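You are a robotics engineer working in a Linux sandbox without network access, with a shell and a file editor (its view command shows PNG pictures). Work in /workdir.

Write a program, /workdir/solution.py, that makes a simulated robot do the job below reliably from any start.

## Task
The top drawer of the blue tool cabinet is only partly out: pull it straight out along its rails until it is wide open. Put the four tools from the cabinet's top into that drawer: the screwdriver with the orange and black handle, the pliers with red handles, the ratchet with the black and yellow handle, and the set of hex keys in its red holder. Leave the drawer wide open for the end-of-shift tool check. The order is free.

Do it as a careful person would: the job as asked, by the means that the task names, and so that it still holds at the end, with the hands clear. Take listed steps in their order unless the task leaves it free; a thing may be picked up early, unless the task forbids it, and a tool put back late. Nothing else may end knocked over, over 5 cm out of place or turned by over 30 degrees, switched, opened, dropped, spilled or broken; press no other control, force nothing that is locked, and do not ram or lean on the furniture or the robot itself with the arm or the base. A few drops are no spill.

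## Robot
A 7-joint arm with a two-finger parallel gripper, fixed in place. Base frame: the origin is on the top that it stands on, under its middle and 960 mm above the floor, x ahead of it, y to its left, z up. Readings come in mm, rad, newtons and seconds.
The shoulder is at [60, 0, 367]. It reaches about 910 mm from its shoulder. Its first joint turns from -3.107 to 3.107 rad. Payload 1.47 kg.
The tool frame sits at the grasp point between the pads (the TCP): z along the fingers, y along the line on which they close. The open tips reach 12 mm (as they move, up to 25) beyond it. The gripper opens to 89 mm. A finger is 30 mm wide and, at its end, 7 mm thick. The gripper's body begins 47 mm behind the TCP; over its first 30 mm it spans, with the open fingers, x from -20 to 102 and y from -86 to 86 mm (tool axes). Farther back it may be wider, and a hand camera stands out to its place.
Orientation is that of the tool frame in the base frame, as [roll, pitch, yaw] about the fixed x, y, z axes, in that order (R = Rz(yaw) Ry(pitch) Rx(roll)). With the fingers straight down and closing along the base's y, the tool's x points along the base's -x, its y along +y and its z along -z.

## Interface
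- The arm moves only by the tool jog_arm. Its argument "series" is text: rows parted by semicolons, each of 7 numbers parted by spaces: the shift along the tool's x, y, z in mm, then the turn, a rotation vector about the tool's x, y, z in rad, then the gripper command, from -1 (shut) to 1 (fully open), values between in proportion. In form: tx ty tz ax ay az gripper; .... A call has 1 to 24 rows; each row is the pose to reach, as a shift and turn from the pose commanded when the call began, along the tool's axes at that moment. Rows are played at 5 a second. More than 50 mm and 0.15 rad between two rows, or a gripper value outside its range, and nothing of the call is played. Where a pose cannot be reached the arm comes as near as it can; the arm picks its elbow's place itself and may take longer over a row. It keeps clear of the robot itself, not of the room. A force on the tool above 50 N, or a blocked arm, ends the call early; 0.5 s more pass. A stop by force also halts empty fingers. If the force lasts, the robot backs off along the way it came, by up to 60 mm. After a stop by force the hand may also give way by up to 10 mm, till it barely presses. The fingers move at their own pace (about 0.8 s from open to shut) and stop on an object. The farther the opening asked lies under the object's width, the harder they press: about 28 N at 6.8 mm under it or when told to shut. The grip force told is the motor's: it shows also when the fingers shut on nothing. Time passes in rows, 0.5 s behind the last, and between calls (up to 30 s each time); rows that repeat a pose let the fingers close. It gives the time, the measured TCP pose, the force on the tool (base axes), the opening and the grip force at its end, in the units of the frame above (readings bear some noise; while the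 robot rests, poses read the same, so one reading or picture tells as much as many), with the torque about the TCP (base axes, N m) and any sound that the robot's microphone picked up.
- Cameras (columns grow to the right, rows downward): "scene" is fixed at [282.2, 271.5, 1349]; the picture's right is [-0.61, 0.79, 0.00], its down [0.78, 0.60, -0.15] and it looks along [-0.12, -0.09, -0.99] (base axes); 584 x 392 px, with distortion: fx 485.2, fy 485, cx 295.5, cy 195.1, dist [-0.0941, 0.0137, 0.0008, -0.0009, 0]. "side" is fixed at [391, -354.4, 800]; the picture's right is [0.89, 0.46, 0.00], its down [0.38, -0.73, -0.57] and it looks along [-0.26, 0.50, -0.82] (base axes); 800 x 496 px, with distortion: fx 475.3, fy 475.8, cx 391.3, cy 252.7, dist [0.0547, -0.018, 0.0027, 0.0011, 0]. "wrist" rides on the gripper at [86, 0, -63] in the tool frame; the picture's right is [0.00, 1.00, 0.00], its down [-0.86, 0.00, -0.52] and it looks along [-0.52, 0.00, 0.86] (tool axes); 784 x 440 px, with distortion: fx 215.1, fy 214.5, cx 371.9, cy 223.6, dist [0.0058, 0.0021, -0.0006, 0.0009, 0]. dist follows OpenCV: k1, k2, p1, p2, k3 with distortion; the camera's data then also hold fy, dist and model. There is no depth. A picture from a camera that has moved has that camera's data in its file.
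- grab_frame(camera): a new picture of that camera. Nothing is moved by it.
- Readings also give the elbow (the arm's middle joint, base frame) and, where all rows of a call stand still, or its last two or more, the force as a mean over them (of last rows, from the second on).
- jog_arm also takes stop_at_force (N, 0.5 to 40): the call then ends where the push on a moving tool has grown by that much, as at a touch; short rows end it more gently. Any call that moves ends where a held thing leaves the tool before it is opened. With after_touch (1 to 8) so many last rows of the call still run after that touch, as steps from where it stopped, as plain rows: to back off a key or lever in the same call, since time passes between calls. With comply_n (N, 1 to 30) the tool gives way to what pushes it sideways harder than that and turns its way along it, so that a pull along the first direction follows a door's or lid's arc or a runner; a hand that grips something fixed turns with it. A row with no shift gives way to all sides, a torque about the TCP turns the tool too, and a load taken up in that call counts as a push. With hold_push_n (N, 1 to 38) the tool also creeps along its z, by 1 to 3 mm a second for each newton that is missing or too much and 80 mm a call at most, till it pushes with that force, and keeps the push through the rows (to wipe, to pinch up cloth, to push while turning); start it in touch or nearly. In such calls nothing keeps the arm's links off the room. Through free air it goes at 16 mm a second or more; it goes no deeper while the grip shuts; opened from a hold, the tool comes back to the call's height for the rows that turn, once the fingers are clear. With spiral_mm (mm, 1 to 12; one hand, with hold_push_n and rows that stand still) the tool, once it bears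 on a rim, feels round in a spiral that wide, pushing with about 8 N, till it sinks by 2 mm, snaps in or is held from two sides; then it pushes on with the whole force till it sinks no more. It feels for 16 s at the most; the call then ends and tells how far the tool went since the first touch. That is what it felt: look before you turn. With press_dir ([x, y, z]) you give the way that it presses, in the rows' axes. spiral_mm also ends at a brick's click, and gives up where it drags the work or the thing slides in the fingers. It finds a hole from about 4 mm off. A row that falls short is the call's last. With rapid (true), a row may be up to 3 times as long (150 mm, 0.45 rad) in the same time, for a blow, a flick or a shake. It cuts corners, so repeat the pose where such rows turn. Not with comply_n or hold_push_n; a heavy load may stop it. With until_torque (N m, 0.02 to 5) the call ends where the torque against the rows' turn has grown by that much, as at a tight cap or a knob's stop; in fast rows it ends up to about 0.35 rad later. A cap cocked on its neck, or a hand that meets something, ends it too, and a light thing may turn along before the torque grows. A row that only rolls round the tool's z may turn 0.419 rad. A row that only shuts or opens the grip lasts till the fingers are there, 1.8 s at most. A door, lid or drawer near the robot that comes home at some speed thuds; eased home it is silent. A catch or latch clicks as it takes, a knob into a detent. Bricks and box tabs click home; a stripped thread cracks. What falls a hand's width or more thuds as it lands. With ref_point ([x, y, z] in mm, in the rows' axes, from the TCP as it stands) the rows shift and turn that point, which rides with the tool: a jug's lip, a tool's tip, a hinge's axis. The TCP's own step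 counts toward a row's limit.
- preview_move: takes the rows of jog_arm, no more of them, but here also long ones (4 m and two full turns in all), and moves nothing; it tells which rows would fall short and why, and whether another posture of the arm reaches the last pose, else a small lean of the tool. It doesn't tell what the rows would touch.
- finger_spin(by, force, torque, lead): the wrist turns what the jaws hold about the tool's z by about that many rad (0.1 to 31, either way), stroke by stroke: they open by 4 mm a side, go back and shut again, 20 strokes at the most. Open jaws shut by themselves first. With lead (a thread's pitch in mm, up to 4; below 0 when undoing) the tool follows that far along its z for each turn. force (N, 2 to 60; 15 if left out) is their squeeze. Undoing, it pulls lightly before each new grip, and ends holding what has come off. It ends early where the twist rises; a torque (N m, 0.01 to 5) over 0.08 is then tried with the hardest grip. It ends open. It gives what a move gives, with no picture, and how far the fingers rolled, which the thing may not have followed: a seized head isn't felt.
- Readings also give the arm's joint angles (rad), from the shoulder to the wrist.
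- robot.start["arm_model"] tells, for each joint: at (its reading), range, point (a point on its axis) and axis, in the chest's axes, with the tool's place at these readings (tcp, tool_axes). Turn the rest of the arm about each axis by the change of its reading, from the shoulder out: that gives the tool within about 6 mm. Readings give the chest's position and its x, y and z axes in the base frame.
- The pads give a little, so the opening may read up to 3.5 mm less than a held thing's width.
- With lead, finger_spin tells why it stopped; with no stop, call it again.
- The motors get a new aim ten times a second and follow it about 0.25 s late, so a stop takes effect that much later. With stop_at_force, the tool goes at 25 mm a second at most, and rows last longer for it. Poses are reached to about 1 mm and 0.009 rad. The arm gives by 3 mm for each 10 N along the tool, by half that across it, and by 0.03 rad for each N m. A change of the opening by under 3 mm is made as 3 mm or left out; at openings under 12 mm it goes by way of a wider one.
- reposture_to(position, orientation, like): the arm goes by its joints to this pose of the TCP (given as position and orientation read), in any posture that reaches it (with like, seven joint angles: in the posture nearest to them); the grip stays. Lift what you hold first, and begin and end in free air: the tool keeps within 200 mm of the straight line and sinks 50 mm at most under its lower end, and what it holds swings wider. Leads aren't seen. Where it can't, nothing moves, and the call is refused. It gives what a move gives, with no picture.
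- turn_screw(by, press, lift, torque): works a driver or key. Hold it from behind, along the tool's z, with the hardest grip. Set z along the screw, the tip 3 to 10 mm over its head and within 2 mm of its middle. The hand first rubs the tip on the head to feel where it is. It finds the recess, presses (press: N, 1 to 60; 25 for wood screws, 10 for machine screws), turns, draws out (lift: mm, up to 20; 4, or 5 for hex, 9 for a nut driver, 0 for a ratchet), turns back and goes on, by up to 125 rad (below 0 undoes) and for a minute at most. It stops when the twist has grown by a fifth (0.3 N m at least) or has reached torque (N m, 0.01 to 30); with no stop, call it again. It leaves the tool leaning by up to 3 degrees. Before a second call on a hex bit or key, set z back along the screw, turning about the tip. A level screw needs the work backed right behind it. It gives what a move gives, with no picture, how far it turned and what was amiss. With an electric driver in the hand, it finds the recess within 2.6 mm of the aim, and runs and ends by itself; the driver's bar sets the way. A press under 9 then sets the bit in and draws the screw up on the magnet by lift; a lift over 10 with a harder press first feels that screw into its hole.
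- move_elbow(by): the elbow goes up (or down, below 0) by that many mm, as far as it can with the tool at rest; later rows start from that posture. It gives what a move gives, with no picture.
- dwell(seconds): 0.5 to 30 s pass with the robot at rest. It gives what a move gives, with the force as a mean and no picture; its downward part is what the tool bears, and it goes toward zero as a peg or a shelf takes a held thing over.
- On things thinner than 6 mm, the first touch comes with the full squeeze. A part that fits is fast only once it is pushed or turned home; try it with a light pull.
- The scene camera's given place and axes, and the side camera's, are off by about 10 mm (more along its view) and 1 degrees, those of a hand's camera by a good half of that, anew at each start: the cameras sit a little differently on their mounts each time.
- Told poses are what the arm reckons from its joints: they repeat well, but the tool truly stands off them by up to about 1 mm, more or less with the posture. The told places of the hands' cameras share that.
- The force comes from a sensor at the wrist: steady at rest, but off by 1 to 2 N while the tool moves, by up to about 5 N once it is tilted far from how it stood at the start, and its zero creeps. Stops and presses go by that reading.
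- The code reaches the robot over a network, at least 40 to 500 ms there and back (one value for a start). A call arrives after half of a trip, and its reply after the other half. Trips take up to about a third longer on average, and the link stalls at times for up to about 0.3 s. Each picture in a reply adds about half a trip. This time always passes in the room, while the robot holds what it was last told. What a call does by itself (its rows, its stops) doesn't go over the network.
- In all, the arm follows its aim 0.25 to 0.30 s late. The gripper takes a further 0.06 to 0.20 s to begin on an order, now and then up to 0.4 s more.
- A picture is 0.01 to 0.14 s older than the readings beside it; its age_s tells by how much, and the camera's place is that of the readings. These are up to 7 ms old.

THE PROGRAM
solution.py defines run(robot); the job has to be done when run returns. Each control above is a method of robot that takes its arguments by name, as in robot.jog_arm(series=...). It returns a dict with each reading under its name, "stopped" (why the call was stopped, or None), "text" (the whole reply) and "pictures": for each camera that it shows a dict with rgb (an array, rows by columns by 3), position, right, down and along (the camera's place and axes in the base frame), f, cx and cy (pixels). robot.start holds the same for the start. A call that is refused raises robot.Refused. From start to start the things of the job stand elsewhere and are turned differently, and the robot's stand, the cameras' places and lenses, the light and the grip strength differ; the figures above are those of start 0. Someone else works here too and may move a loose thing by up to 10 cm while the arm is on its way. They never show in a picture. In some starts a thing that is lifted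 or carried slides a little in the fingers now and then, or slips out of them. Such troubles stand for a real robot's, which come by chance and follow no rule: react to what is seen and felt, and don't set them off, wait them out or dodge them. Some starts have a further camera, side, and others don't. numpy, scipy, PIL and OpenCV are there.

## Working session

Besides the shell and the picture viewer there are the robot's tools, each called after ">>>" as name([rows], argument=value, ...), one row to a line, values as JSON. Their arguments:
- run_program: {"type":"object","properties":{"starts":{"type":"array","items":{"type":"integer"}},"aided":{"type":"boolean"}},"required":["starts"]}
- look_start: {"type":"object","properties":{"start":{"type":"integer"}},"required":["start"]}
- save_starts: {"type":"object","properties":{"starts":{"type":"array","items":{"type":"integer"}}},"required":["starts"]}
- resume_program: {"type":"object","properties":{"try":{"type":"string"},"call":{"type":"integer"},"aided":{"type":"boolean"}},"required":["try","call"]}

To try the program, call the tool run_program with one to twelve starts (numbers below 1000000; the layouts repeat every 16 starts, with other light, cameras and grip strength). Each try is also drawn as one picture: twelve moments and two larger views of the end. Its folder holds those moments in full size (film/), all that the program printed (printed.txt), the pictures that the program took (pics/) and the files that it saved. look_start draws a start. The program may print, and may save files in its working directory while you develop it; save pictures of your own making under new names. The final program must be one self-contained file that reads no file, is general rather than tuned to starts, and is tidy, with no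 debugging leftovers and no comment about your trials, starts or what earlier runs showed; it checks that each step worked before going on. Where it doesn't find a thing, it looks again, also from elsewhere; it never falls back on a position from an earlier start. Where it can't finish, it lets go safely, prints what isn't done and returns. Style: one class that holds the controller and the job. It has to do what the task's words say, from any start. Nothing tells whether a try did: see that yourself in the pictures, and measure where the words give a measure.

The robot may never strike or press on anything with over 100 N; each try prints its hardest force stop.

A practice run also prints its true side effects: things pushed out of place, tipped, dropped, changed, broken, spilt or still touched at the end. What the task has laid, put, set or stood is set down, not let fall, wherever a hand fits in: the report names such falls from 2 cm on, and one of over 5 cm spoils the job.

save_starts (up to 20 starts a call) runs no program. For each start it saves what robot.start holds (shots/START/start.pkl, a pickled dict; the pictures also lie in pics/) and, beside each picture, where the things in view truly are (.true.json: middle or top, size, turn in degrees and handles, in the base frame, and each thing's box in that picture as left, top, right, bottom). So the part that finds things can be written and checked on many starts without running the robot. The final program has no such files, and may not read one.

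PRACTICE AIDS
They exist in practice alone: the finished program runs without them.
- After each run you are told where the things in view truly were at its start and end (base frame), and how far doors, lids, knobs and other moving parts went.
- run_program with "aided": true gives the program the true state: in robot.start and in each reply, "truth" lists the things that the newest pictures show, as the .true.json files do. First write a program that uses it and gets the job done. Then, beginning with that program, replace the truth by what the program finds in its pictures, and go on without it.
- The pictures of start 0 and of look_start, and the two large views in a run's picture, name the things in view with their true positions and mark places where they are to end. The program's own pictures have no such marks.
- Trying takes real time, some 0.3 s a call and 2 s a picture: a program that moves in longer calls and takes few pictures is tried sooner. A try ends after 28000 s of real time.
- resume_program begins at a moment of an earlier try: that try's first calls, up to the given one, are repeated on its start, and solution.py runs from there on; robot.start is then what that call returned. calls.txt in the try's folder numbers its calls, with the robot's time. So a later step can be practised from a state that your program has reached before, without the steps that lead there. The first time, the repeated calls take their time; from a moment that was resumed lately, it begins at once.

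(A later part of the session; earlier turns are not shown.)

View /workdir/runs/009_start0/film.png

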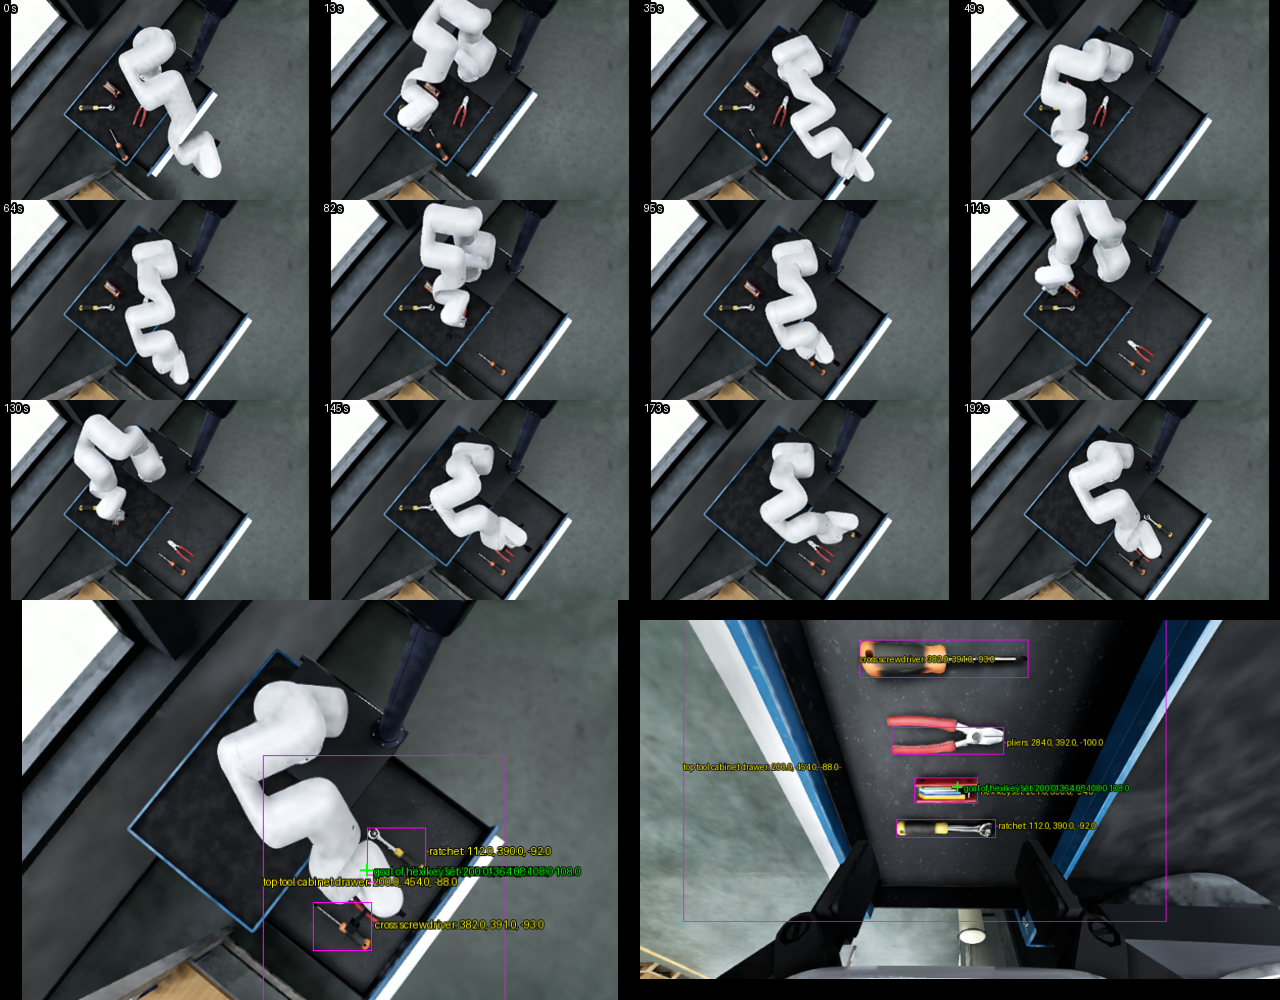

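```bash
cd /workdir && cat runs/009_start0/printed.txt | cut -c1-220 | head -150
```

```text
  1 jog_ t5 [399  14 219] q [ 0.4 -0.3 -0.3  2.7 -0.1  0.8 -1.4] F [-0.1  0.2  0.2] w 88.8 
  3 jog_ t9 [399  13 220] q [ 0.1 -0.3 -0.1  2.7 -0.   0.8  0.1] F [ 0.3  0.4 -0.1] w 88.8 
  5 jog_ t13 [399  11 220] q [-0.1 -0.3  0.1  2.7  0.   0.8  1.5] F [ 0.1 -0.3 -0.1] w 88.8 
  drawer False None 130.0
  drawer True 128.0 130.0
CAB [198.4 208.9] 0.51 mount [-0.8  1.8 -1.4] [ 0.24 -0.55 -0.09]
  8 jog_ t18 [246 350  -1] q [ 0.8  0.6  0.1  2.4 -0.6  0.1  1.5] F [ 0.1 -0.1  0.5] w 88.8 
  9 jog_ t20 [248 349 -35] q [ 0.9  0.7  0.   2.4 -0.6  0.1  1.6] F [0.  0.6 0.1] w 88.8 
  10 jog_ t22 [248 348 -35] q [ 0.9  0.7  0.1  2.4 -0.6  0.1  1.6] F [-0.3 -2.   0.2] w 54.0 mean force: [-0.31, -1.38, 0.77]
  11 jog_ t29 [248 504 -35] q [ 1.   0.9  0.2  1.8 -0.4  0.4  1.5] F [ 3.8 -2.3  0.3] w 54.0 
  12 jog_ t34 [248 592 -35] q [ 1.1  1.1  0.2  1.4 -0.4  0.7  1.5] F [1.  0.  0.3] w 54.0 stopped in row 13: TOUCH
  13 jog_ t35 [248 592 -35] q [ 1.1  1.1  0.2  1.4 -0.4  0.6  1.5] F [0.1 0.  0.4] w 78.1 mean force: [0.34, -0.17, 0.21]
  14 jog_ t37 [248 592  65] q [ 1.   0.9  0.3  1.5 -0.3  0.8  1.5] F [0.1 0.  0.2] w 78.1 
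  15 jog_ t39 [257 389 119] q [ 0.7  0.3  0.3  2.4 -0.2  0.5  1.3] F [0.  0.4 0. ] w 88.8 
  drawer True 374.5 375.0
  17 jog_ t43 [417  -5 220] q [ 0.1 -0.2 -0.1  2.6 -0.   0.8  0. ] F [0.2 0.3 0.1] w 88.8 
  18 see screwdriver 0.71 [473.  99.   0.] -110 err -5.5 -0.4 1.5 truez 15.0 tilt 0
  18 see ratchet 0.65 [ 393. -120.    0.] 130 err -1.9 -2.6 0.5 truez 16.0 tilt 0
  18 see pliers 0.83 [246.  89.   0.] -161 err 3.7 7.3 -1.5 truez 8.0 tilt 1
  18 see hex keys 0.52 [ 258. -117.    0.] 87 err 1.3 0.8 -1.5 truez 14.0 tilt 0
STOW screwdriver
  grasp screwdriver [-48.    0.   26.8] [0.   0.   3.14] open 59 twist 0.89
  20 jog_ t49 [489 145 126] q [ 0.3  0.3  0.   2.3 -0.   0.5 -0.9] F [ 0.2 -0.5  0. ] w 88.8 
  21 see screwdriver 0.71 [470.  93.   0.] -111 err 1.5 -0.2 0.5 truez 15.0 tilt 0
  grasp screwdriver [-48.   -0.   26.8] [0.   0.   3.14] open 59 twist 0.89
  23 jog_ t52 [488 136  69] q [ 0.3  0.5  0.   2.3 -0.   0.4 -0.9] F [0.4 0.1 0.6] w 58.8 
  24 jog_ t55 [488 138  26] q [ 0.3  0.6  0.   2.3 -0.   0.3 -0.8] F [0.3 0.3 0.3] w 58.8 
  25 see screwdriver 0.49 [467.  87.   0.] -112 err 7.5 -1.1 -0.5 truez 15.0 tilt 0
  26 jog_ t57 [488 138  27] q [ 0.3  0.6  0.   2.3 -0.   0.3 -0.8] F [0.3 0.1 0.4] w 33.3 mean force: [0.2, 0.22, 0.46]
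  28 jog_ t60 [488 137  72] q [ 0.3  0.4  0.   2.3 -0.   0.4 -0.9] F [ 0.4 -0.2 -0.6] w 33.3 
  29 jog_ t64 [382 439 -37] q [ 0.8  0.9  0.1  1.8 -0.2  0.4 -0.5] F [-0.1  0.1 -0.3] w 33.3 
  30 jog_ t67 [381 438 -81] q [ 0.8  1.1  0.1  1.7 -0.3  0.3 -0.5] F [ 0.  -0.1  0.7] w 33.3 stopped in row 7: TOUCH
  31 jog_ t68 [381 438 -81] q [ 0.8  1.1  0.1  1.7 -0.3  0.3 -0.5] F [0.2 0.1 0.3] w 51.1 mean force: [0.14, 0.06, 0.36]
  32 jog_ t70 [381 438 -40] q [ 0.8  1.   0.1  1.8 -0.3  0.4 -0.5] F [0.3 0.2 0.4] w 51.1 
  33 jog_ t71 [382 438  49] q [ 0.8  0.7  0.2  1.9 -0.2  0.5 -0.5] F [0.1 0.3 0.1] w 88.8 
  34 see screwdriver 0.78 [ 382.  390. -108.] -89 err 0.8 -0.2 -0.5 truez -93.0 tilt 0
  35 jog_ t76 [413  -4 221] q [ 0.2 -0.2 -0.2  2.6 -0.1  0.8  0. ] F [0.2 0.  0.2] w 88.8 
  36 see ratchet 0.64 [ 393. -120.    0.] 130 err -1.9 -2.6 0.5 truez 16.0 tilt 0
  36 see pliers 0.84 [247.  89.   0.] -160 err 2.7 7.3 -0.5 truez 8.0 tilt 1
  36 see hex keys 0.54 [ 258. -118.    0.] 88 err 0.3 0.8 -0.5 truez 14.0 tilt 0
STOW pliers
  grasp pliers [-12.    0.   24.5] [0.   0.   3.14] open 78 twist -0.1
  38 jog_ t81 [304 114 123] q [ 0.4 -0.2  0.   3.  -0.   0.4  0.1] F [ 0.3 -0.1  0.3] w 88.8 
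  39 see pliers 0.87 [246.  89.   0.] -159 err 3.7 7.3 0.5 truez 8.0 tilt 1
  grasp pliers [-12.    0.   24.5] [0.   0.   3.14] open 78 twist -0.08
  41 jog_ t83 [258  93  67] q [ 0.4  0.1 -0.   3.1 -0.1 -0.   0.1] F [ 0.5 -0.1  0.3] w 78.1 
  42 jog_ t85 [258  94  25] q [ 0.5  0.4 -0.   3.  -0.  -0.3  0.1] F [ 0.  -0.2  0.3] w 78.1 
  43 see pliers 0.77 [244.  88.   0.] -159 err 5.7 7.3 0.5 truez 8.0 tilt 1
  44 jog_ t88 [258  93  25] q [ 0.5  0.4 -0.   3.  -0.  -0.2  0.1] F [0.2 0.2 0.2] w 53.3 mean force: [0.14, -0.11, 0.53]
  46 jog_ t90 [257  93  69] q [ 0.3  0.   0.1  3.1 -0.1  0.   0.1] F [ 0.5  0.3 -2.4] w 53.3 
  47 jog_ t95 [292 402 -39] q [ 0.8  0.8  0.1  2.1 -0.5  0.2 -0.2] F [ 0.4  0.2 -2.3] w 53.3 
  48 jog_ t98 [291 401 -83] q [ 0.9  1.   0.1  2.  -0.5  0.2 -0.1] F [ 0.5  0.2 -1.4] w 53.3 stopped in row 7: TOUCH
  49 jog_ t99 [291 401 -83] q [ 0.9  1.   0.1  2.  -0.5  0.2 -0.1] F [0.7 0.  0.5] w 71.8 mean force: [0.57, 0.07, 0.13]
  50 jog_ t100 [292 401 -41] q [ 0.8  0.8  0.1  2.1 -0.5  0.2 -0.2] F [ 0.6  0.1 -0.2] w 72.2 
  51 jog_ t102 [291 401  47] q [ 0.7  0.6  0.3  2.2 -0.4  0.4 -0.2] F [0.7 0.3 0.4] w 88.8 
  52 see pliers 0.95 [ 291.  388. -108.] -89 err 3.6 6.8 0.5 truez -100.0 tilt 1
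  53 jog_ t108 [416  -3 221] q [ 0.  -0.2 -0.   2.6 -0.   0.8 -0. ] F [ 0.1 -0.2  0.2] w 88.8 
  54 see ratchet 0.65 [ 393. -120.    0.] 130 err -1.9 -2.6 0.5 truez 16.0 tilt 0
  54 see hex keys 0.52 [ 257. -117.    0.] 88 err 1.3 1.8 -0.5 truez 14.0 tilt 0
STOW hex keys
  grasp hex keys [ 0.   0.  26.5] [0.   0.   3.14] open 62 twist -1.08
  56 jog_ t114 [ 293 -139  127] q [-0.5 -0.2 -0.1  3.  -0.   0.4  1.1] F [0.3 0.4 0.1] w 88.8 
  57 see hex keys 0.88 [ 259. -117.    0.] 88 err 1.3 -0.2 -0.5 truez 14.0 tilt 0
  grasp hex keys [ 0.   0.  26.5] [0.   0.   3.14] open 62 twist -1.08
  59 jog_ t117 [ 260 -117   68] q [-0.5  0.1 -0.   3.1  0.   0.   1.1] F [0.1 0.1 0.1] w 61.4 
  60 jog_ t119 [ 259 -117   27] q [-0.5  0.3  0.   3.   0.  -0.2  1.1] F [0.  0.  0.2] w 61.4 
  61 see hex keys 0.84 [ 259. -117.    0.] 89 err 1.3 -0.2 0.5 truez 14.0 tilt 0
  62 jog_ t122 [ 259 -117   27] q [-0.5  0.3  0.   3.   0.  -0.2  1.1] F [-0.8  0.6  9.3] w 35.9 mean force: [0.0, 0.06, 1.21]
  63 preview: row 15, 16, 17 (row 15: the arm would meet the robot's body; short by 13.0 mm and 2.007 rad;
  64 preview: row 12, 13, 14 (row 12: the arm would meet the robot's body; short by 7.0 mm and 2.007 rad; 
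  66 jog_ t125 [ 260 -116   71] q [-0.5  0.  -0.   3.1  0.1  0.   1. ] F [ 0.9 -0.1 -1.5] w 35.9 
  67 jog_ t130 [350   8  72] q [-0.5  0.2  0.4  2.9 -0.4  0.1 -0.2] F [ 0.2  0.  -1.5] w 35.9 
  68 jog_ t135 [236 327  70] q [ 0.3  0.4  0.6  2.5 -0.8  0.4  0.1] F [ 0.4  0.1 -1.8] w 35.9 
  69 jog_ t138 [203 388 -37] q [ 0.7  0.8  0.3  2.2 -1.1  0.3  0.5] F [ 0.3  0.2 -1.9] w 35.9 
  70 jog_ t140 [201 388 -81] q [ 0.8  0.9  0.2  2.1 -1.2  0.2  0.6] F [ 0.  -0.2 -1.5] w 35.9 stopped in row 7: TOUCH
  71 jog_ t142 [201 388 -81] q [ 0.8  0.9  0.2  2.1 -1.2  0.2  0.6] F [ 0.1 -0.2  0.4] w 54.4 mean force: [0.14, -0.2, -0.1]
  72 jog_ t143 [201 388 -40] q [ 0.8  0.8  0.3  2.2 -1.1  0.2  0.5] F [0.  0.3 0. ] w 54.4 
  73 jog_ t144 [202 389  48] q [ 0.5  0.6  0.6  2.4 -0.8  0.4  0.3] F [ 0.4 -0.4  0.1] w 88.8 
  74 see hex keys 0.86 [ 201.  389. -108.] -89 err 1.4 -0.2 -0.5 truez -94.0 tilt 0
  75 jog_ t150 [417  -3 221] q [-0.5 -0.2  0.5  2.6  0.2  0.8 -0.2] F [0.  0.3 1. ] w 88.8 
  76 see ratchet 0.63 [ 393. -120.    0.] 130 err -1.9 -2.6 0.5 truez 16.0 tilt 0
STOW ratchet
  grasp ratchet [-8.  -0.  27.1] [0.   0.   3.14] open 51 twist -0.52
  78 jog_ t154 [ 399 -126  128] q [-0.8  0.1  0.4  2.6 -0.1  0.4  0.6] F [0.8 0.  0.2] w 88.8 
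  79 see ratchet 0.69 [ 389. -118.    0.] 130 err 2.1 -0.5 0.5 truez 16.0 tilt 0
  grasp ratchet [-8.   0.  27.1] [0.   0.   3.14] open 51 twist -0.53
  81 jog_ t156 [ 393 -124   68] q [-0.7  0.3  0.3  2.6 -0.3  0.2  0.8] F [ 0.1 -0.2  0.6] w 50.7 
  82 jog_ t159 [ 395 -124   27] q [-0.6  0.5  0.1  2.6 -0.5  0.1  0.9] F [0.8 0.3 0.8] w 50.7 
  83 see ratchet 0.57 [ 388. -117.    0.] 130 err 3.1 -0.5 0.5 truez 16.0 tilt 0
  84 jog_ t161 [ 394 -124   28] q [-0.6  0.5  0.1  2.6 -0.5  0.1  0.9] F [ 0.3 -0.4  1.1] w 22.9 mean force: [0.54, 0.03, 0.9]
  86 jog_ t163 [ 395 -124   72] q [-0.7  0.3  0.3  2.6 -0.3  0.2  0.8] F [ 0.2 -0.3 -2.3] w 22.9 
  87 jog_ t168 [370  81  72] q [-0.7  0.4  0.8  2.7 -0.9  0.3 -0.7] F [ 0.3  0.4 -1.9] w 22.9 
  88 jog_ t173 [112 395   5] q [ 0.6  0.8  0.6  2.3 -1.2  0.4  0.8] F [ 0.   0.3 -1.8] w 22.9 
  89 jog_ t174 [111 396 -35] q [ 0.7  0.9  0.5  2.2 -1.4  0.4  0.8] F [ 0.5 -0.1 -2. ] w 22.9 
  90 jog_ t177 [112 396 -80] q [ 0.8  1.   0.4  2.1 -1.5  0.4  0.9] F [ 0.4  0.  -1.9] w 22.9 stopped in row 7: TOUCH
  91 jog_ t179 [112 396 -80] q [ 0.8  1.   0.4  2.1 -1.5  0.4  0.9] F [0.2 0.2 0.1] w 41.1 mean force: [0.28, 0.17, -0.29]
  92 jog_ t180 [111 395 -39] q [ 0.7  0.9  0.5  2.2 -1.4  0.4  0.9] F [0.3 0.2 0.2] w 41.1 
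  93 jog_ t181 [112 396  49] q [ 0.6  0.6  0.8  2.4 -1.   0.5  0.6] F [-0.1  0.4  0.3] w 88.4 
  94 see ratchet 0.70 [ 113.  390. -108.] -88 err 0.2 0.8 1.5 truez -92.0 tilt 0
  95 jog_ t186 [257 390 119] q [ 0.4  0.4  0.7  2.4 -0.5  0.5  1.4] F [ 0.5 -0.3  0.1] w 88.4 
  96 move t187 [257 390 120] q [ 0.6  0.3  0.5  2.4 -0.3  0.5  1.3] F [0.6 0.3 0.7] w 88.4 out of reach, approached as far as the arm can: row 1
  97 see screwdriver 0.68 [ 382.  395. -108.] -89 err -4.2 -0.2 -0.5 truez -93.0 tilt 0
  97 see ratchet 0.74 [ 112.  391. -108.] -89 err -0.8 -0.2 0.5 truez -92.0 tilt 0
  97 see pliers 0.93 [ 291.  390. -108.] -89 err 1.6 6.8 0.5 truez -100.0 tilt 1
  97 see hex keys 0.74 [ 199.  389. -108.] -89 err 1.4 -2.2 -0.5 truez -94.0 tilt 0
  98 jog_ t191 [257 390 120] q [ 0.6  0.3  0.5  2.4 -0.3  0.5  1.3] F [0.7 0.4 0.7] w 88.4 
  drawer True 374.5 375.0
Done.
cpu 19.4
```

>>> run_program(starts=[1,2,3,4], aided=true)

```text
start 1: the program ran to its end; ended at 51 s after 30 calls; force stops 0; side effects: none; picture: runs/010_start1/film.png
truly, at the start (base frame, mm): top tool cabinet drawer middle [289.0, 6.0, -88.0], slid to 130.0 (shut 0.0, open 375.0); cross screwdriver middle [402.0, -266.0, 15.0], turned -108.0 degrees; pliers middle [234.0, -340.0, 8.0], turned -74.0 degrees; ratchet middle [179.0, -141.0, 16.0], turned 51.0 degrees; hex key set middle [178.0, -431.0, 14.0], turned -39.0 degrees
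truly, at the end (base frame, mm): top tool cabinet drawer middle [462.0, 179.0, -88.0], slid to 374.6 (shut 0.0, open 375.0); cross screwdriver middle [402.0, -266.0, 15.0], turned -108.0 degrees; top tool cabinet drawer inside top [399.0, 116.0, -108.0], turned 135.0 degrees; pliers middle [234.0, -340.0, 8.0], turned -74.0 degrees; ratchet middle [179.0, -141.0, 16.0], turned 51.0 degrees; hex key set middle [178.0, -431.0, 14.0], turned -39.0 degrees
truly, parts that move: top tool cabinet drawer slides from 0 (shut) to 375 (open) mm: 130 at the start, 130 to 374.6 on the way, 374.6 at the end; second tool cabinet drawer slides from 0 (shut) to 375 (open) mm: 0 at the start, 0 to 0 on the way, 0 at the end; third tool cabinet drawer slides from 0 (shut) to 375 (open) mm: 0 at the start, 0 to 0 on the way, 0 at the end; fourth tool cabinet drawer slides from 0 (shut) to 375 (open) mm: 0 at the start, 0 to 0 on the way, 0 at the end
  1 jog_ t6 [ 293 -277  220] q [ 0.4 -0.6 -1.3  2.5 -0.7  0.9 -1.1] F [0.1 0.  0.2] w 88.9 
  2 move t7 [ 293 -277  220] q [ 0.  -0.3 -0.9  2.6 -0.3  0.8 -1.4] F [0.  0.1 0.1] w 88.9 out of reach, approached as far as the arm can: row 1
  4 jog_ t10 [ 294 -276  220] q [-0.2 -0.2 -0.6  2.6 -0.2  0.8  0.1] F [0.1 0.1 0. ] w 88.9 
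  6 jog_ t13 [ 294 -276  220] q [-0.4 -0.2 -0.4  2.6 -0.1  0.8  1.5] F [-0.1  0.   0.1] w 88.9 
  drawer False None 130.0
  drawer True 41.0 130.0
CAB [299.2  52.1] -44.41 mount [-1.3 -9.  34.5] [-0.11  1.41  0.15]
  9 jog_ t17 [334  91   0] q [ 0.3  0.5  0.   2.8  0.1 -0.2  1. ] F [0.4 0.6 0.4] w 88.9 
  10 jog_ t19 [336  90 -21] q [ 0.3  0.6  0.   2.7  0.1 -0.2  1. ] F [-0.3 -0.7  1.6] w 89.3 stopped in row 5: TOUCH
  11 jog_ t20 [335  90  79] q [ 0.4  0.1 -0.1  2.9  0.1  0.1  1.1] F [0.4 0.1 0.1] w 88.9 
  12 jog_ t22 [468 138 118] q [ 0.4  0.3 -0.1  2.4  0.1  0.5  1.1] F [0.  0.  0.2] w 88.9 
  drawer True 108.0 130.0
  15 jog_ t24 [384 138   1] q [0.4 0.5 0.  2.6 0.1 0.  1.1] F [0.1 0.2 0.2] w 88.9 
  16 jog_ t26 [383 138 -35] q [ 0.4  0.7  0.   2.5  0.1 -0.1  1.1] F [ 0.1 -0.1  0.2] w 88.9 
  17 jog_ t28 [386 141 -27] q [ 0.4  0.7  0.   2.5  0.1 -0.   1.1] F [-2.1  3.8 21.1] w 49.9 mean force: [-2.06, 0.95, 17.15]
  18 jog_ t35 [499 254 -27] q [ 0.6  0.8 -0.1  2.   0.2  0.3  1.2] F [-2.5 -2.3 24.3] w 49.9 
  19 jog_ t38 [542 298 -27] q [ 0.6  1.  -0.1  1.7  0.1  0.5  1.2] F [-0.6 -1.3  0.1] w 49.9 stopped in row 10: TOUCH
  20 jog_ t39 [542 298 -27] q [ 0.6  1.  -0.1  1.7  0.1  0.5  1.2] F [-0.1 -0.3  0. ] w 78.0 mean force: [-0.2, -0.34, 0.11]
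  21 jog_ t41 [542 298  72] q [ 0.7  0.7 -0.1  1.8  0.1  0.6  1.3] F [ 0.  -0.1  0.1] w 78.0 
  22 jog_ t43 [468 139 120] q [ 0.5  0.3 -0.2  2.4  0.1  0.5  1. ] F [0. 0. 0.] w 88.9 
  drawer True 303.0 374.6
  25 jog_ t45 [519 277  -1] q [ 0.6  0.8 -0.1  1.9  0.1  0.4  1.2] F [-0.1 -0.1  0.3] w 88.9 
  26 jog_ t47 [523 279 -22] q [ 0.6  0.9 -0.1  1.9  0.2  0.4  1.2] F [-0.9 -0.6  1.6] w 89.7 stopped in row 5: TOUCH
  27 jog_ t48 [523 280  77] q [ 0.7  0.6 -0.1  2.   0.1  0.5  1.2] F [-0.1 -0.2  0.2] w 88.9 
  28 jog_ t50 [468 139 120] q [ 0.5  0.3 -0.2  2.4  0.1  0.5  1. ] F [-0.1 -0.2  0.1] w 88.9 
  drawer True 303.5 374.6
Not done: the drawer doesn't come wide open.
  30 jog_ t51 [468 139 120] q [ 0.5  0.3 -0.2  2.4  0.1  0.5  1. ] F [0.  0.  0.4] w 88.9 mean force: [-0.13, 0.0, 0.22]
cpu 2.6

start 2: the program ran to its end; ended at 259 s after 148 calls; force stops 0; side effects: none; picture: runs/010_start2/film.png
truly, at the start (base frame, mm): top tool cabinet drawer middle [360.0, 77.0, -88.0], slid to 130.0 (shut 0.0, open 375.0); cross screwdriver middle [460.0, -176.0, 15.0], turned 45.0 degrees; pliers middle [236.0, 32.0, 8.0], turned -85.0 degrees; ratchet middle [265.0, -233.0, 16.0], turned 119.0 degrees; hex key set middle [279.0, -399.0, 14.0], turned -2.0 degrees
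truly, at the end (base frame, mm): top tool cabinet drawer middle [533.0, 250.0, -88.0], slid to 375.0 (shut 0.0, open 375.0); cross screwdriver middle [460.0, -176.0, 15.0], turned 45.0 degrees; top tool cabinet drawer inside top [469.0, 187.0, -108.0], turned 135.0 degrees; pliers middle [236.0, 32.0, 8.0], turned -85.0 degrees; ratchet middle [265.0, -233.0, 16.0], turned 119.0 degrees; hex key set middle [279.0, -399.0, 14.0], turned -2.0 degrees; second tool cabinet drawer middle [268.0, -15.0, -181.0], slid to 0.0 (shut 0.0, open 375.0)
truly, parts that move: top tool cabinet drawer slides from 0 (shut) to 375 (open) mm: 130 at the start, 130 to 375 on the way, 375 at the end; second tool cabinet drawer slides from 0 (shut) to 375 (open) mm: 0 at the start, 0 to 0 on the way, 0 at the end; third tool cabinet drawer slides from 0 (shut) to 375 (open) mm: 0 at the start, 0 to 0 on the way, 0 at the end; fourth tool cabinet drawer slides from 0 (shut) to 375 (open) mm: 0 at the start, 0 to 0 on the way, 0 at the end
 -401.    0.] -1 err 2.2 -2.0 0.6 truez 14.0 tilt 0
STOW screwdriver
  grasp screwdriver [-48.    0.   26.8] [-0.  0.  0.] open 59 twist 1.28
  133 jog_ t231 [ 426 -207  126] q [-0.1  0.3 -0.4  2.4  0.2  0.5 -1.4] F [ 0.3  0.2 -0.2] w 88.8 
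  134 see screwdriver 0.66 [ 455. -182.    0.] 45 err -8.0 -0.2 -0.4 truez 15.0 tilt 1
  grasp screwdriver [-48.    0.   26.8] [-0.  0. -0.] open 59 twist 1.32
  136 jog_ t233 [ 421 -216   70] q [-0.2  0.4 -0.3  2.4  0.4  0.3 -1.6] F [ 0.9 -0.3  0.6] w 58.8 
  137 jog_ t236 [ 420 -215   26] q [-0.3  0.6 -0.2  2.4  0.4  0.2 -1.6] F [0.1 0.  0.2] w 58.8 
  138 see screwdriver 0.36 [ 459. -178.    0.] 45 err -2.0 -0.2 -0.4 truez 15.0 tilt 1
Trying again: the screwdriver went out of sight.
  139 jog_ t237 [ 420 -214   70] q [-0.2  0.4 -0.3  2.4  0.3  0.3 -1.6] F [-0.2  0.5 -0.1] w 58.8 
  140 jog_ t241 [528 166 121] q [ 0.8  0.5 -0.5  2.1  0.4  0.6  0.8] F [ 0.3 -0.3  0. ] w 58.8 
  141 move t242 [529 166 121] q [ 0.6  0.4 -0.3  2.1  0.2  0.6  1. ] F [0.1 0.1 0.1] w 58.8 out of reach, approached as far as the arm can: row 1
  142 see screwdriver 0.07 [ 768.  189. -108.] 46 err 476.2 40.2 0.6 truez 15.0 tilt 1
  142 see ratchet 0.12 [ 763.  176. -108.] 56 err 116.5 -633.8 -63.4 truez 16.0 tilt 0
  142 see pliers 0.00 [ 667.  100. -108.] 50 err -30.0 434.9 134.6 truez 8.0 tilt 1
  142 see hex keys 0.00 [ 711.  141. -108.] 41 err 412.7 554.3 42.6 truez 14.0 tilt 0
  143 jog_ t248 [592 131 120] q [ 0.3  0.6 -0.   1.9  0.   0.7 -0.3] F [ 0.1  0.  -0.1] w 58.8 
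  144 see screwdriver 0.14 [ 434.  518. -108.] -13 err 472.3 509.5 -58.4 truez 15.0 tilt 1
  144 see ratchet 0.24 [ 430.  522. -108.] -19 err 580.2 -509.9 -138.4 truez 16.0 tilt 0
  144 see pliers 0.11 [ 438.  514. -108.] -9 err -462.4 242.7 75.6 truez 8.0 tilt 1
  144 see hex keys 0.02 [ 654.  242. -108.] 66 err 352.2 654.1 67.6 truez 14.0 tilt 0
  145 jog_ t253 [485 278 120] q [ 0.5  0.5  0.1  2.1 -0.1  0.6 -0.2] F [ 0.5 -0.1  0. ] w 58.8 
  146 see screwdriver 0.10 [ 789.  173. -108.] -24 err 479.1 14.4 -69.4 truez 15.0 tilt 1
  146 see ratchet 0.23 [ 786.  172. -108.] -29 err 102.2 -651.9 -148.4 truez 16.0 tilt 0
  146 see pliers 0.11 [ 801.  156. -108.] -24 err -74.6 574.0 60.6 truez 8.0 tilt 1
  146 see hex keys 0.06 [ 814.  140. -108.] -94 err 515.8 556.9 -92.4 truez 14.0 tilt 0
  147 jog_ t259 [529 166 120] q [ 0.6  0.4 -0.2  2.1  0.2  0.6  1. ] F [ 0.3 -0.2  0. ] w 58.8 
  drawer True 374.0 375.0
Not in the drawer: hex keys, pliers, ratchet, screwdriver.
cpu 64.8

start 3: the program ran to its end; ended at 297 s after 163 calls; force stops 0; side effects: none; picture: runs/010_start3/film.png
truly, at the start (base frame, mm): top tool cabinet drawer middle [200.0, 209.0, -88.0], slid to 130.0 (shut 0.0, open 375.0); cross screwdriver middle [484.0, 53.0, 15.0], turned -97.0 degrees; pliers middle [382.0, 106.0, 8.0], turned -96.0 degrees; ratchet middle [282.0, 33.0, 16.0], turned -90.0 degrees; hex key set middle [448.0, -94.0, 14.0], turned 10.0 degrees
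truly, at the end (base frame, mm): top tool cabinet drawer middle [200.0, 454.0, -88.0], slid to 375.0 (shut 0.0, open 375.0); cross screwdriver middle [296.0, 390.0, -93.0], turned -90.0 degrees; top tool cabinet drawer inside top [200.0, 364.0, -108.0], turned -180.0 degrees; pliers middle [379.0, 393.0, -100.0], turned -90.0 degrees; ratchet middle [205.0, 391.0, -92.0], turned -90.0 degrees; hex key set middle [116.0, 388.0, -94.0], turned 90.0 degrees
truly, parts that move: top tool cabinet drawer slides from 0 (shut) to 375 (open) mm: 130 at the start, 130 to 375 on the way, 375 at the end
topped in row 11: the held thing left the tool; the commanded pose is now the measured one).
  140 jog_ t258 [304 114  72] q [ 0.6  0.1 -0.1  2.9  0.1  0.1 -0.4] F [ 0.2 -0.4  0.4] w 0.0 mean force: [0.31, -0.42, 0.38]
  141 jog_ t261 [415  -5 221] q [ 0.3 -0.2 -0.3  2.6 -0.1  0.8  0.1] F [ 0.1 -0.6  0.6] w 0.0 
  142 see hex keys 0.67 [326.  74.   0.] 55 err 1.7 0.6 -1.0 truez 14.0 tilt 0
STOW hex keys
  grasp hex keys [ 0.   0.  26.5] [-0.  0.  0.] open 62 twist 0.69
  144 jog_ t265 [326  73 126] q [ 0.5 -0.2 -0.3  2.9 -0.2  0.4 -0.6] F [ 0.  -0.6  0.2] w 88.3 
  145 see hex keys 0.84 [327.  73.   0.] 56 err 1.7 -0.4 -0.0 truez 14.0 tilt 0
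  grasp hex keys [ 0.  -0.  26.5] [-0.  0. -0.] open 62 twist 0.71
  147 jog_ t267 [327  74  68] q [ 0.6  0.2 -0.2  2.9  0.3  0.1 -1. ] F [-0.5 -0.7  0.5] w 62.4 
  148 jog_ t270 [328  74  27] q [ 0.3  0.4  0.1  2.8  0.5 -0.1 -1.1] F [-0.3  0.1  0.6] w 62.4 
  149 see hex keys 0.76 [328.  72.   0.] 56 err 0.7 -1.4 -0.0 truez 14.0 tilt 0
  150 jog_ t272 [328  74  27] q [ 0.3  0.4  0.1  2.8  0.5 -0.1 -1.1] F [-0.3 -1.1  2.4] w 36.0 mean force: [-0.12, -0.08, 0.95]
  152 jog_ t274 [327  72  72] q [ 0.6  0.1 -0.2  2.9  0.3  0.1 -0.9] F [-0.1 -0.2 -1.8] w 36.0 
  153 jog_ t279 [115 389 -16] q [ 1.5  0.7 -0.   2.4  0.1  0.1 -0.2] F [-0.4 -0.2 -1.6] w 36.0 
  154 jog_ t281 [116 388 -36] q [ 1.4  0.7  0.   2.4  0.1  0.  -0.3] F [-0.3 -0.5 -1.6] w 36.0 
  155 jog_ t283 [116 390 -77] q [ 1.4  0.9  0.   2.3  0.1 -0.  -0.2] F [-0.1 -0.1 -2. ] w 36.0 stopped in row 7: TOUCH
  156 jog_ t285 [116 390 -76] q [ 1.4  0.9  0.   2.3  0.1 -0.  -0.2] F [ 0.  -0.3 -0.2] w 54.5 mean force: [-0.05, -0.22, -0.39]
  157 jog_ t286 [117 388 -35] q [ 1.5  0.7 -0.   2.4  0.1  0.  -0.2] F [-0.4 -0.3  0.1] w 54.5 
  158 jog_ t287 [115 390  48] q [ 1.5  0.4 -0.1  2.5  0.1  0.2 -0.2] F [-0.1 -0.1  0.1] w 88.8 
  159 see hex keys 0.85 [ 117.  389. -108.] 90 err 1.3 -0.9 -0.0 truez -94.0 tilt 0
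  160 jog_ t292 [262 390 121] q [ 1.5  0.3 -0.4  2.4  0.3  0.5  0.9] F [-0.4 -0.2  0. ] w 88.8 
  161 see screwdriver 0.68 [ 296.  392. -108.] -90 err -2.2 -0.1 -0.0 truez -93.0 tilt 0
  161 see ratchet 0.77 [ 207.  392. -108.] -90 err -1.2 1.9 -0.0 truez -92.0 tilt 0
  161 see pliers 0.94 [ 388.  390. -108.] -89 err 2.8 8.9 1.0 truez -100.0 tilt 1
  161 see hex keys 0.61 [ 115.  388. -108.] 90 err 0.3 1.1 -0.0 truez -94.0 tilt 0
  162 jog_ t296 [261 390 119] q [ 1.5  0.3 -0.4  2.4  0.3  0.5  0.9] F [ 0.1 -0.3  0.2] w 88.8 
  drawer True 373.0 375.0
Done.
cpu 43.9

start 4: the program ran to its end; ended at 320 s after 169 calls; force stops 0; side effects: none; picture: runs/010_start4/film.png
truly, at the start (base frame, mm): top tool cabinet drawer middle [360.0, 77.0, -88.0], slid to 130.0 (shut 0.0, open 375.0); cross screwdriver middle [447.0, -202.0, 15.0], turned -136.0 degrees; top tool cabinet drawer inside top [296.0, 13.0, -108.0], turned 135.0 degrees; pliers middle [268.0, 27.0, 8.0], turned -148.0 degrees; ratchet middle [356.0, -122.0, 16.0], turned -176.0 degrees; hex key set middle [150.0, -235.0, 14.0], turned 60.0 degrees
truly, at the end (base frame, mm): top tool cabinet drawer middle [533.0, 250.0, -88.0], slid to 375.0 (shut 0.0, open 375.0); cross screwdriver middle [447.0, -202.0, 15.0], turned -136.0 degrees; top tool cabinet drawer inside top [470.0, 187.0, -108.0], turned 135.0 degrees; pliers middle [617.0, 80.0, -100.0], turned -134.0 degrees; ratchet middle [356.0, -122.0, 16.0], turned -176.0 degrees; hex key set middle [150.0, -235.0, 14.0], turned 60.0 degrees; second tool cabinet drawer middle [268.0, -15.0, -181.0], slid to 0.0 (shut 0.0, open 375.0)
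truly, parts that move: top tool cabinet drawer slides from 0 (shut) to 375 (open) mm: 130 at the start, 130 to 375 on the way, 375 at the end; second tool cabinet drawer slides from 0 (shut) to 375 (open) mm: 0 at the start, 0 to 0 on the way, 0 at the end; third tool cabinet drawer slides from 0 (shut) to 375 (open) mm: 0 at the start, 0 to 0 on the way, 0 at the end; fourth tool cabinet drawer slides from 0 (shut) to 375 (open) mm: 0 at the start, 0 to 0 on the way, 0 at the end
hex keys 0.55 [ 149. -233.    0.] 60 err 1.3 2.4 -0.3 truez 14.0 tilt 0
STOW screwdriver
  grasp screwdriver [-48.   -0.   26.8] [0.   0.   3.14] open 59 twist 1.15
  153 jog_ t288 [ 486 -165  126] q [ 0.2  0.4 -0.6  2.3  0.4  0.6 -1.4] F [ 0.3 -0.1  0.1] w 88.8 
  154 see screwdriver 0.56 [ 444. -205.    0.] -135 err 4.0 -0.0 0.7 truez 15.0 tilt 0
  grasp screwdriver [-48.   -0.   26.8] [0.   0.   3.14] open 47 twist 1.17
  156 jog_ t291 [ 478 -171   69] q [ 0.1  0.5 -0.4  2.3  0.5  0.4 -1.6] F [0.3 0.2 0.3] w 47.2 
  157 jog_ t294 [ 478 -171   27] q [ 0.   0.6 -0.3  2.2  0.6  0.4 -1.6] F [0.2 0.2 0.1] w 47.2 
  158 see screwdriver 0.43 [ 441. -208.    0.] -135 err 9.0 0.0 0.7 truez 15.0 tilt 0
Trying again: the screwdriver went out of sight.
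  159 jog_ t296 [ 478 -171   70] q [ 0.1  0.5 -0.5  2.3  0.5  0.4 -1.6] F [0.1 0.1 0.3] w 47.2 
  160 jog_ t300 [533 162 121] q [ 1.1  0.6 -0.8  2.1  0.6  0.7  0.7] F [0.2 0.  0.2] w 47.2 
  161 move t301 [533 162 122] q [ 0.8  0.5 -0.5  2.1  0.4  0.6  0.8] F [ 0.1  0.  -0.1] w 47.2 out of reach, approached as far as the arm can: row 1
  162 see screwdriver 0.16 [ 603.   70. -108.] -125 err -301.5 -87.1 10.7 truez 15.0 tilt 0
  162 see ratchet 0.23 [ 540.   -9. -108.] 45 err -191.0 -99.9 -139.3 truez 16.0 tilt 0
  162 see pliers 0.94 [ 621.   72. -108.] -134 err 2.9 8.7 -0.3 truez -100.0 tilt 1
  162 see hex keys 0.32 [ 646.  101. -108.] 45 err 538.9 -261.8 -15.3 truez 14.0 tilt 0
  163 jog_ t307 [596 125 120] q [ 0.4  0.6 -0.2  1.9  0.2  0.7 -0.4] F [-0.1 -0.1 -0.1] w 47.2 
  164 see screwdriver 0.17 [ 606.   72. -108.] -127 err -304.6 -87.2 8.7 truez 15.0 tilt 0
  164 see ratchet 0.30 [ 616.   96. -108.] -118 err -274.8 -199.3 57.7 truez 16.0 tilt 0
  164 see hex keys 0.33 [ 648.  101. -108.] -135 err 540.5 -263.3 164.7 truez 14.0 tilt 0
  165 jog_ t312 [490 275 120] q [ 0.7  0.5 -0.1  2.1  0.1  0.6 -0.3] F [0.2 0.3 0.2] w 47.2 
  166 see screwdriver 0.16 [ 608.   81. -108.] -125 err -312.3 -92.1 10.7 truez 15.0 tilt 0
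  166 see ratchet 0.30 [ 613.   98. -108.] -115 err -271.3 -201.2 60.7 truez 16.0 tilt 0
  166 see hex keys 0.27 [ 644.  110. -108.] 47 err 545.8 -255.4 -13.3 truez 14.0 tilt 0
  167 jog_ t318 [533 162 120] q [ 0.8  0.5 -0.4  2.1  0.4  0.6  0.9] F [ 0.1  0.  -0.2] w 47.2 
  168 move t320 [533 162 119] q [ 0.5  0.4 -0.2  2.1  0.2  0.6  1. ] F [0.2 0.1 0.6] w 47.2 out of reach, approached as far as the arm can: row 1
  drawer True 372.5 375.0
Not in the drawer: hex keys, ratchet, screwdriver.
cpu 61.7
```

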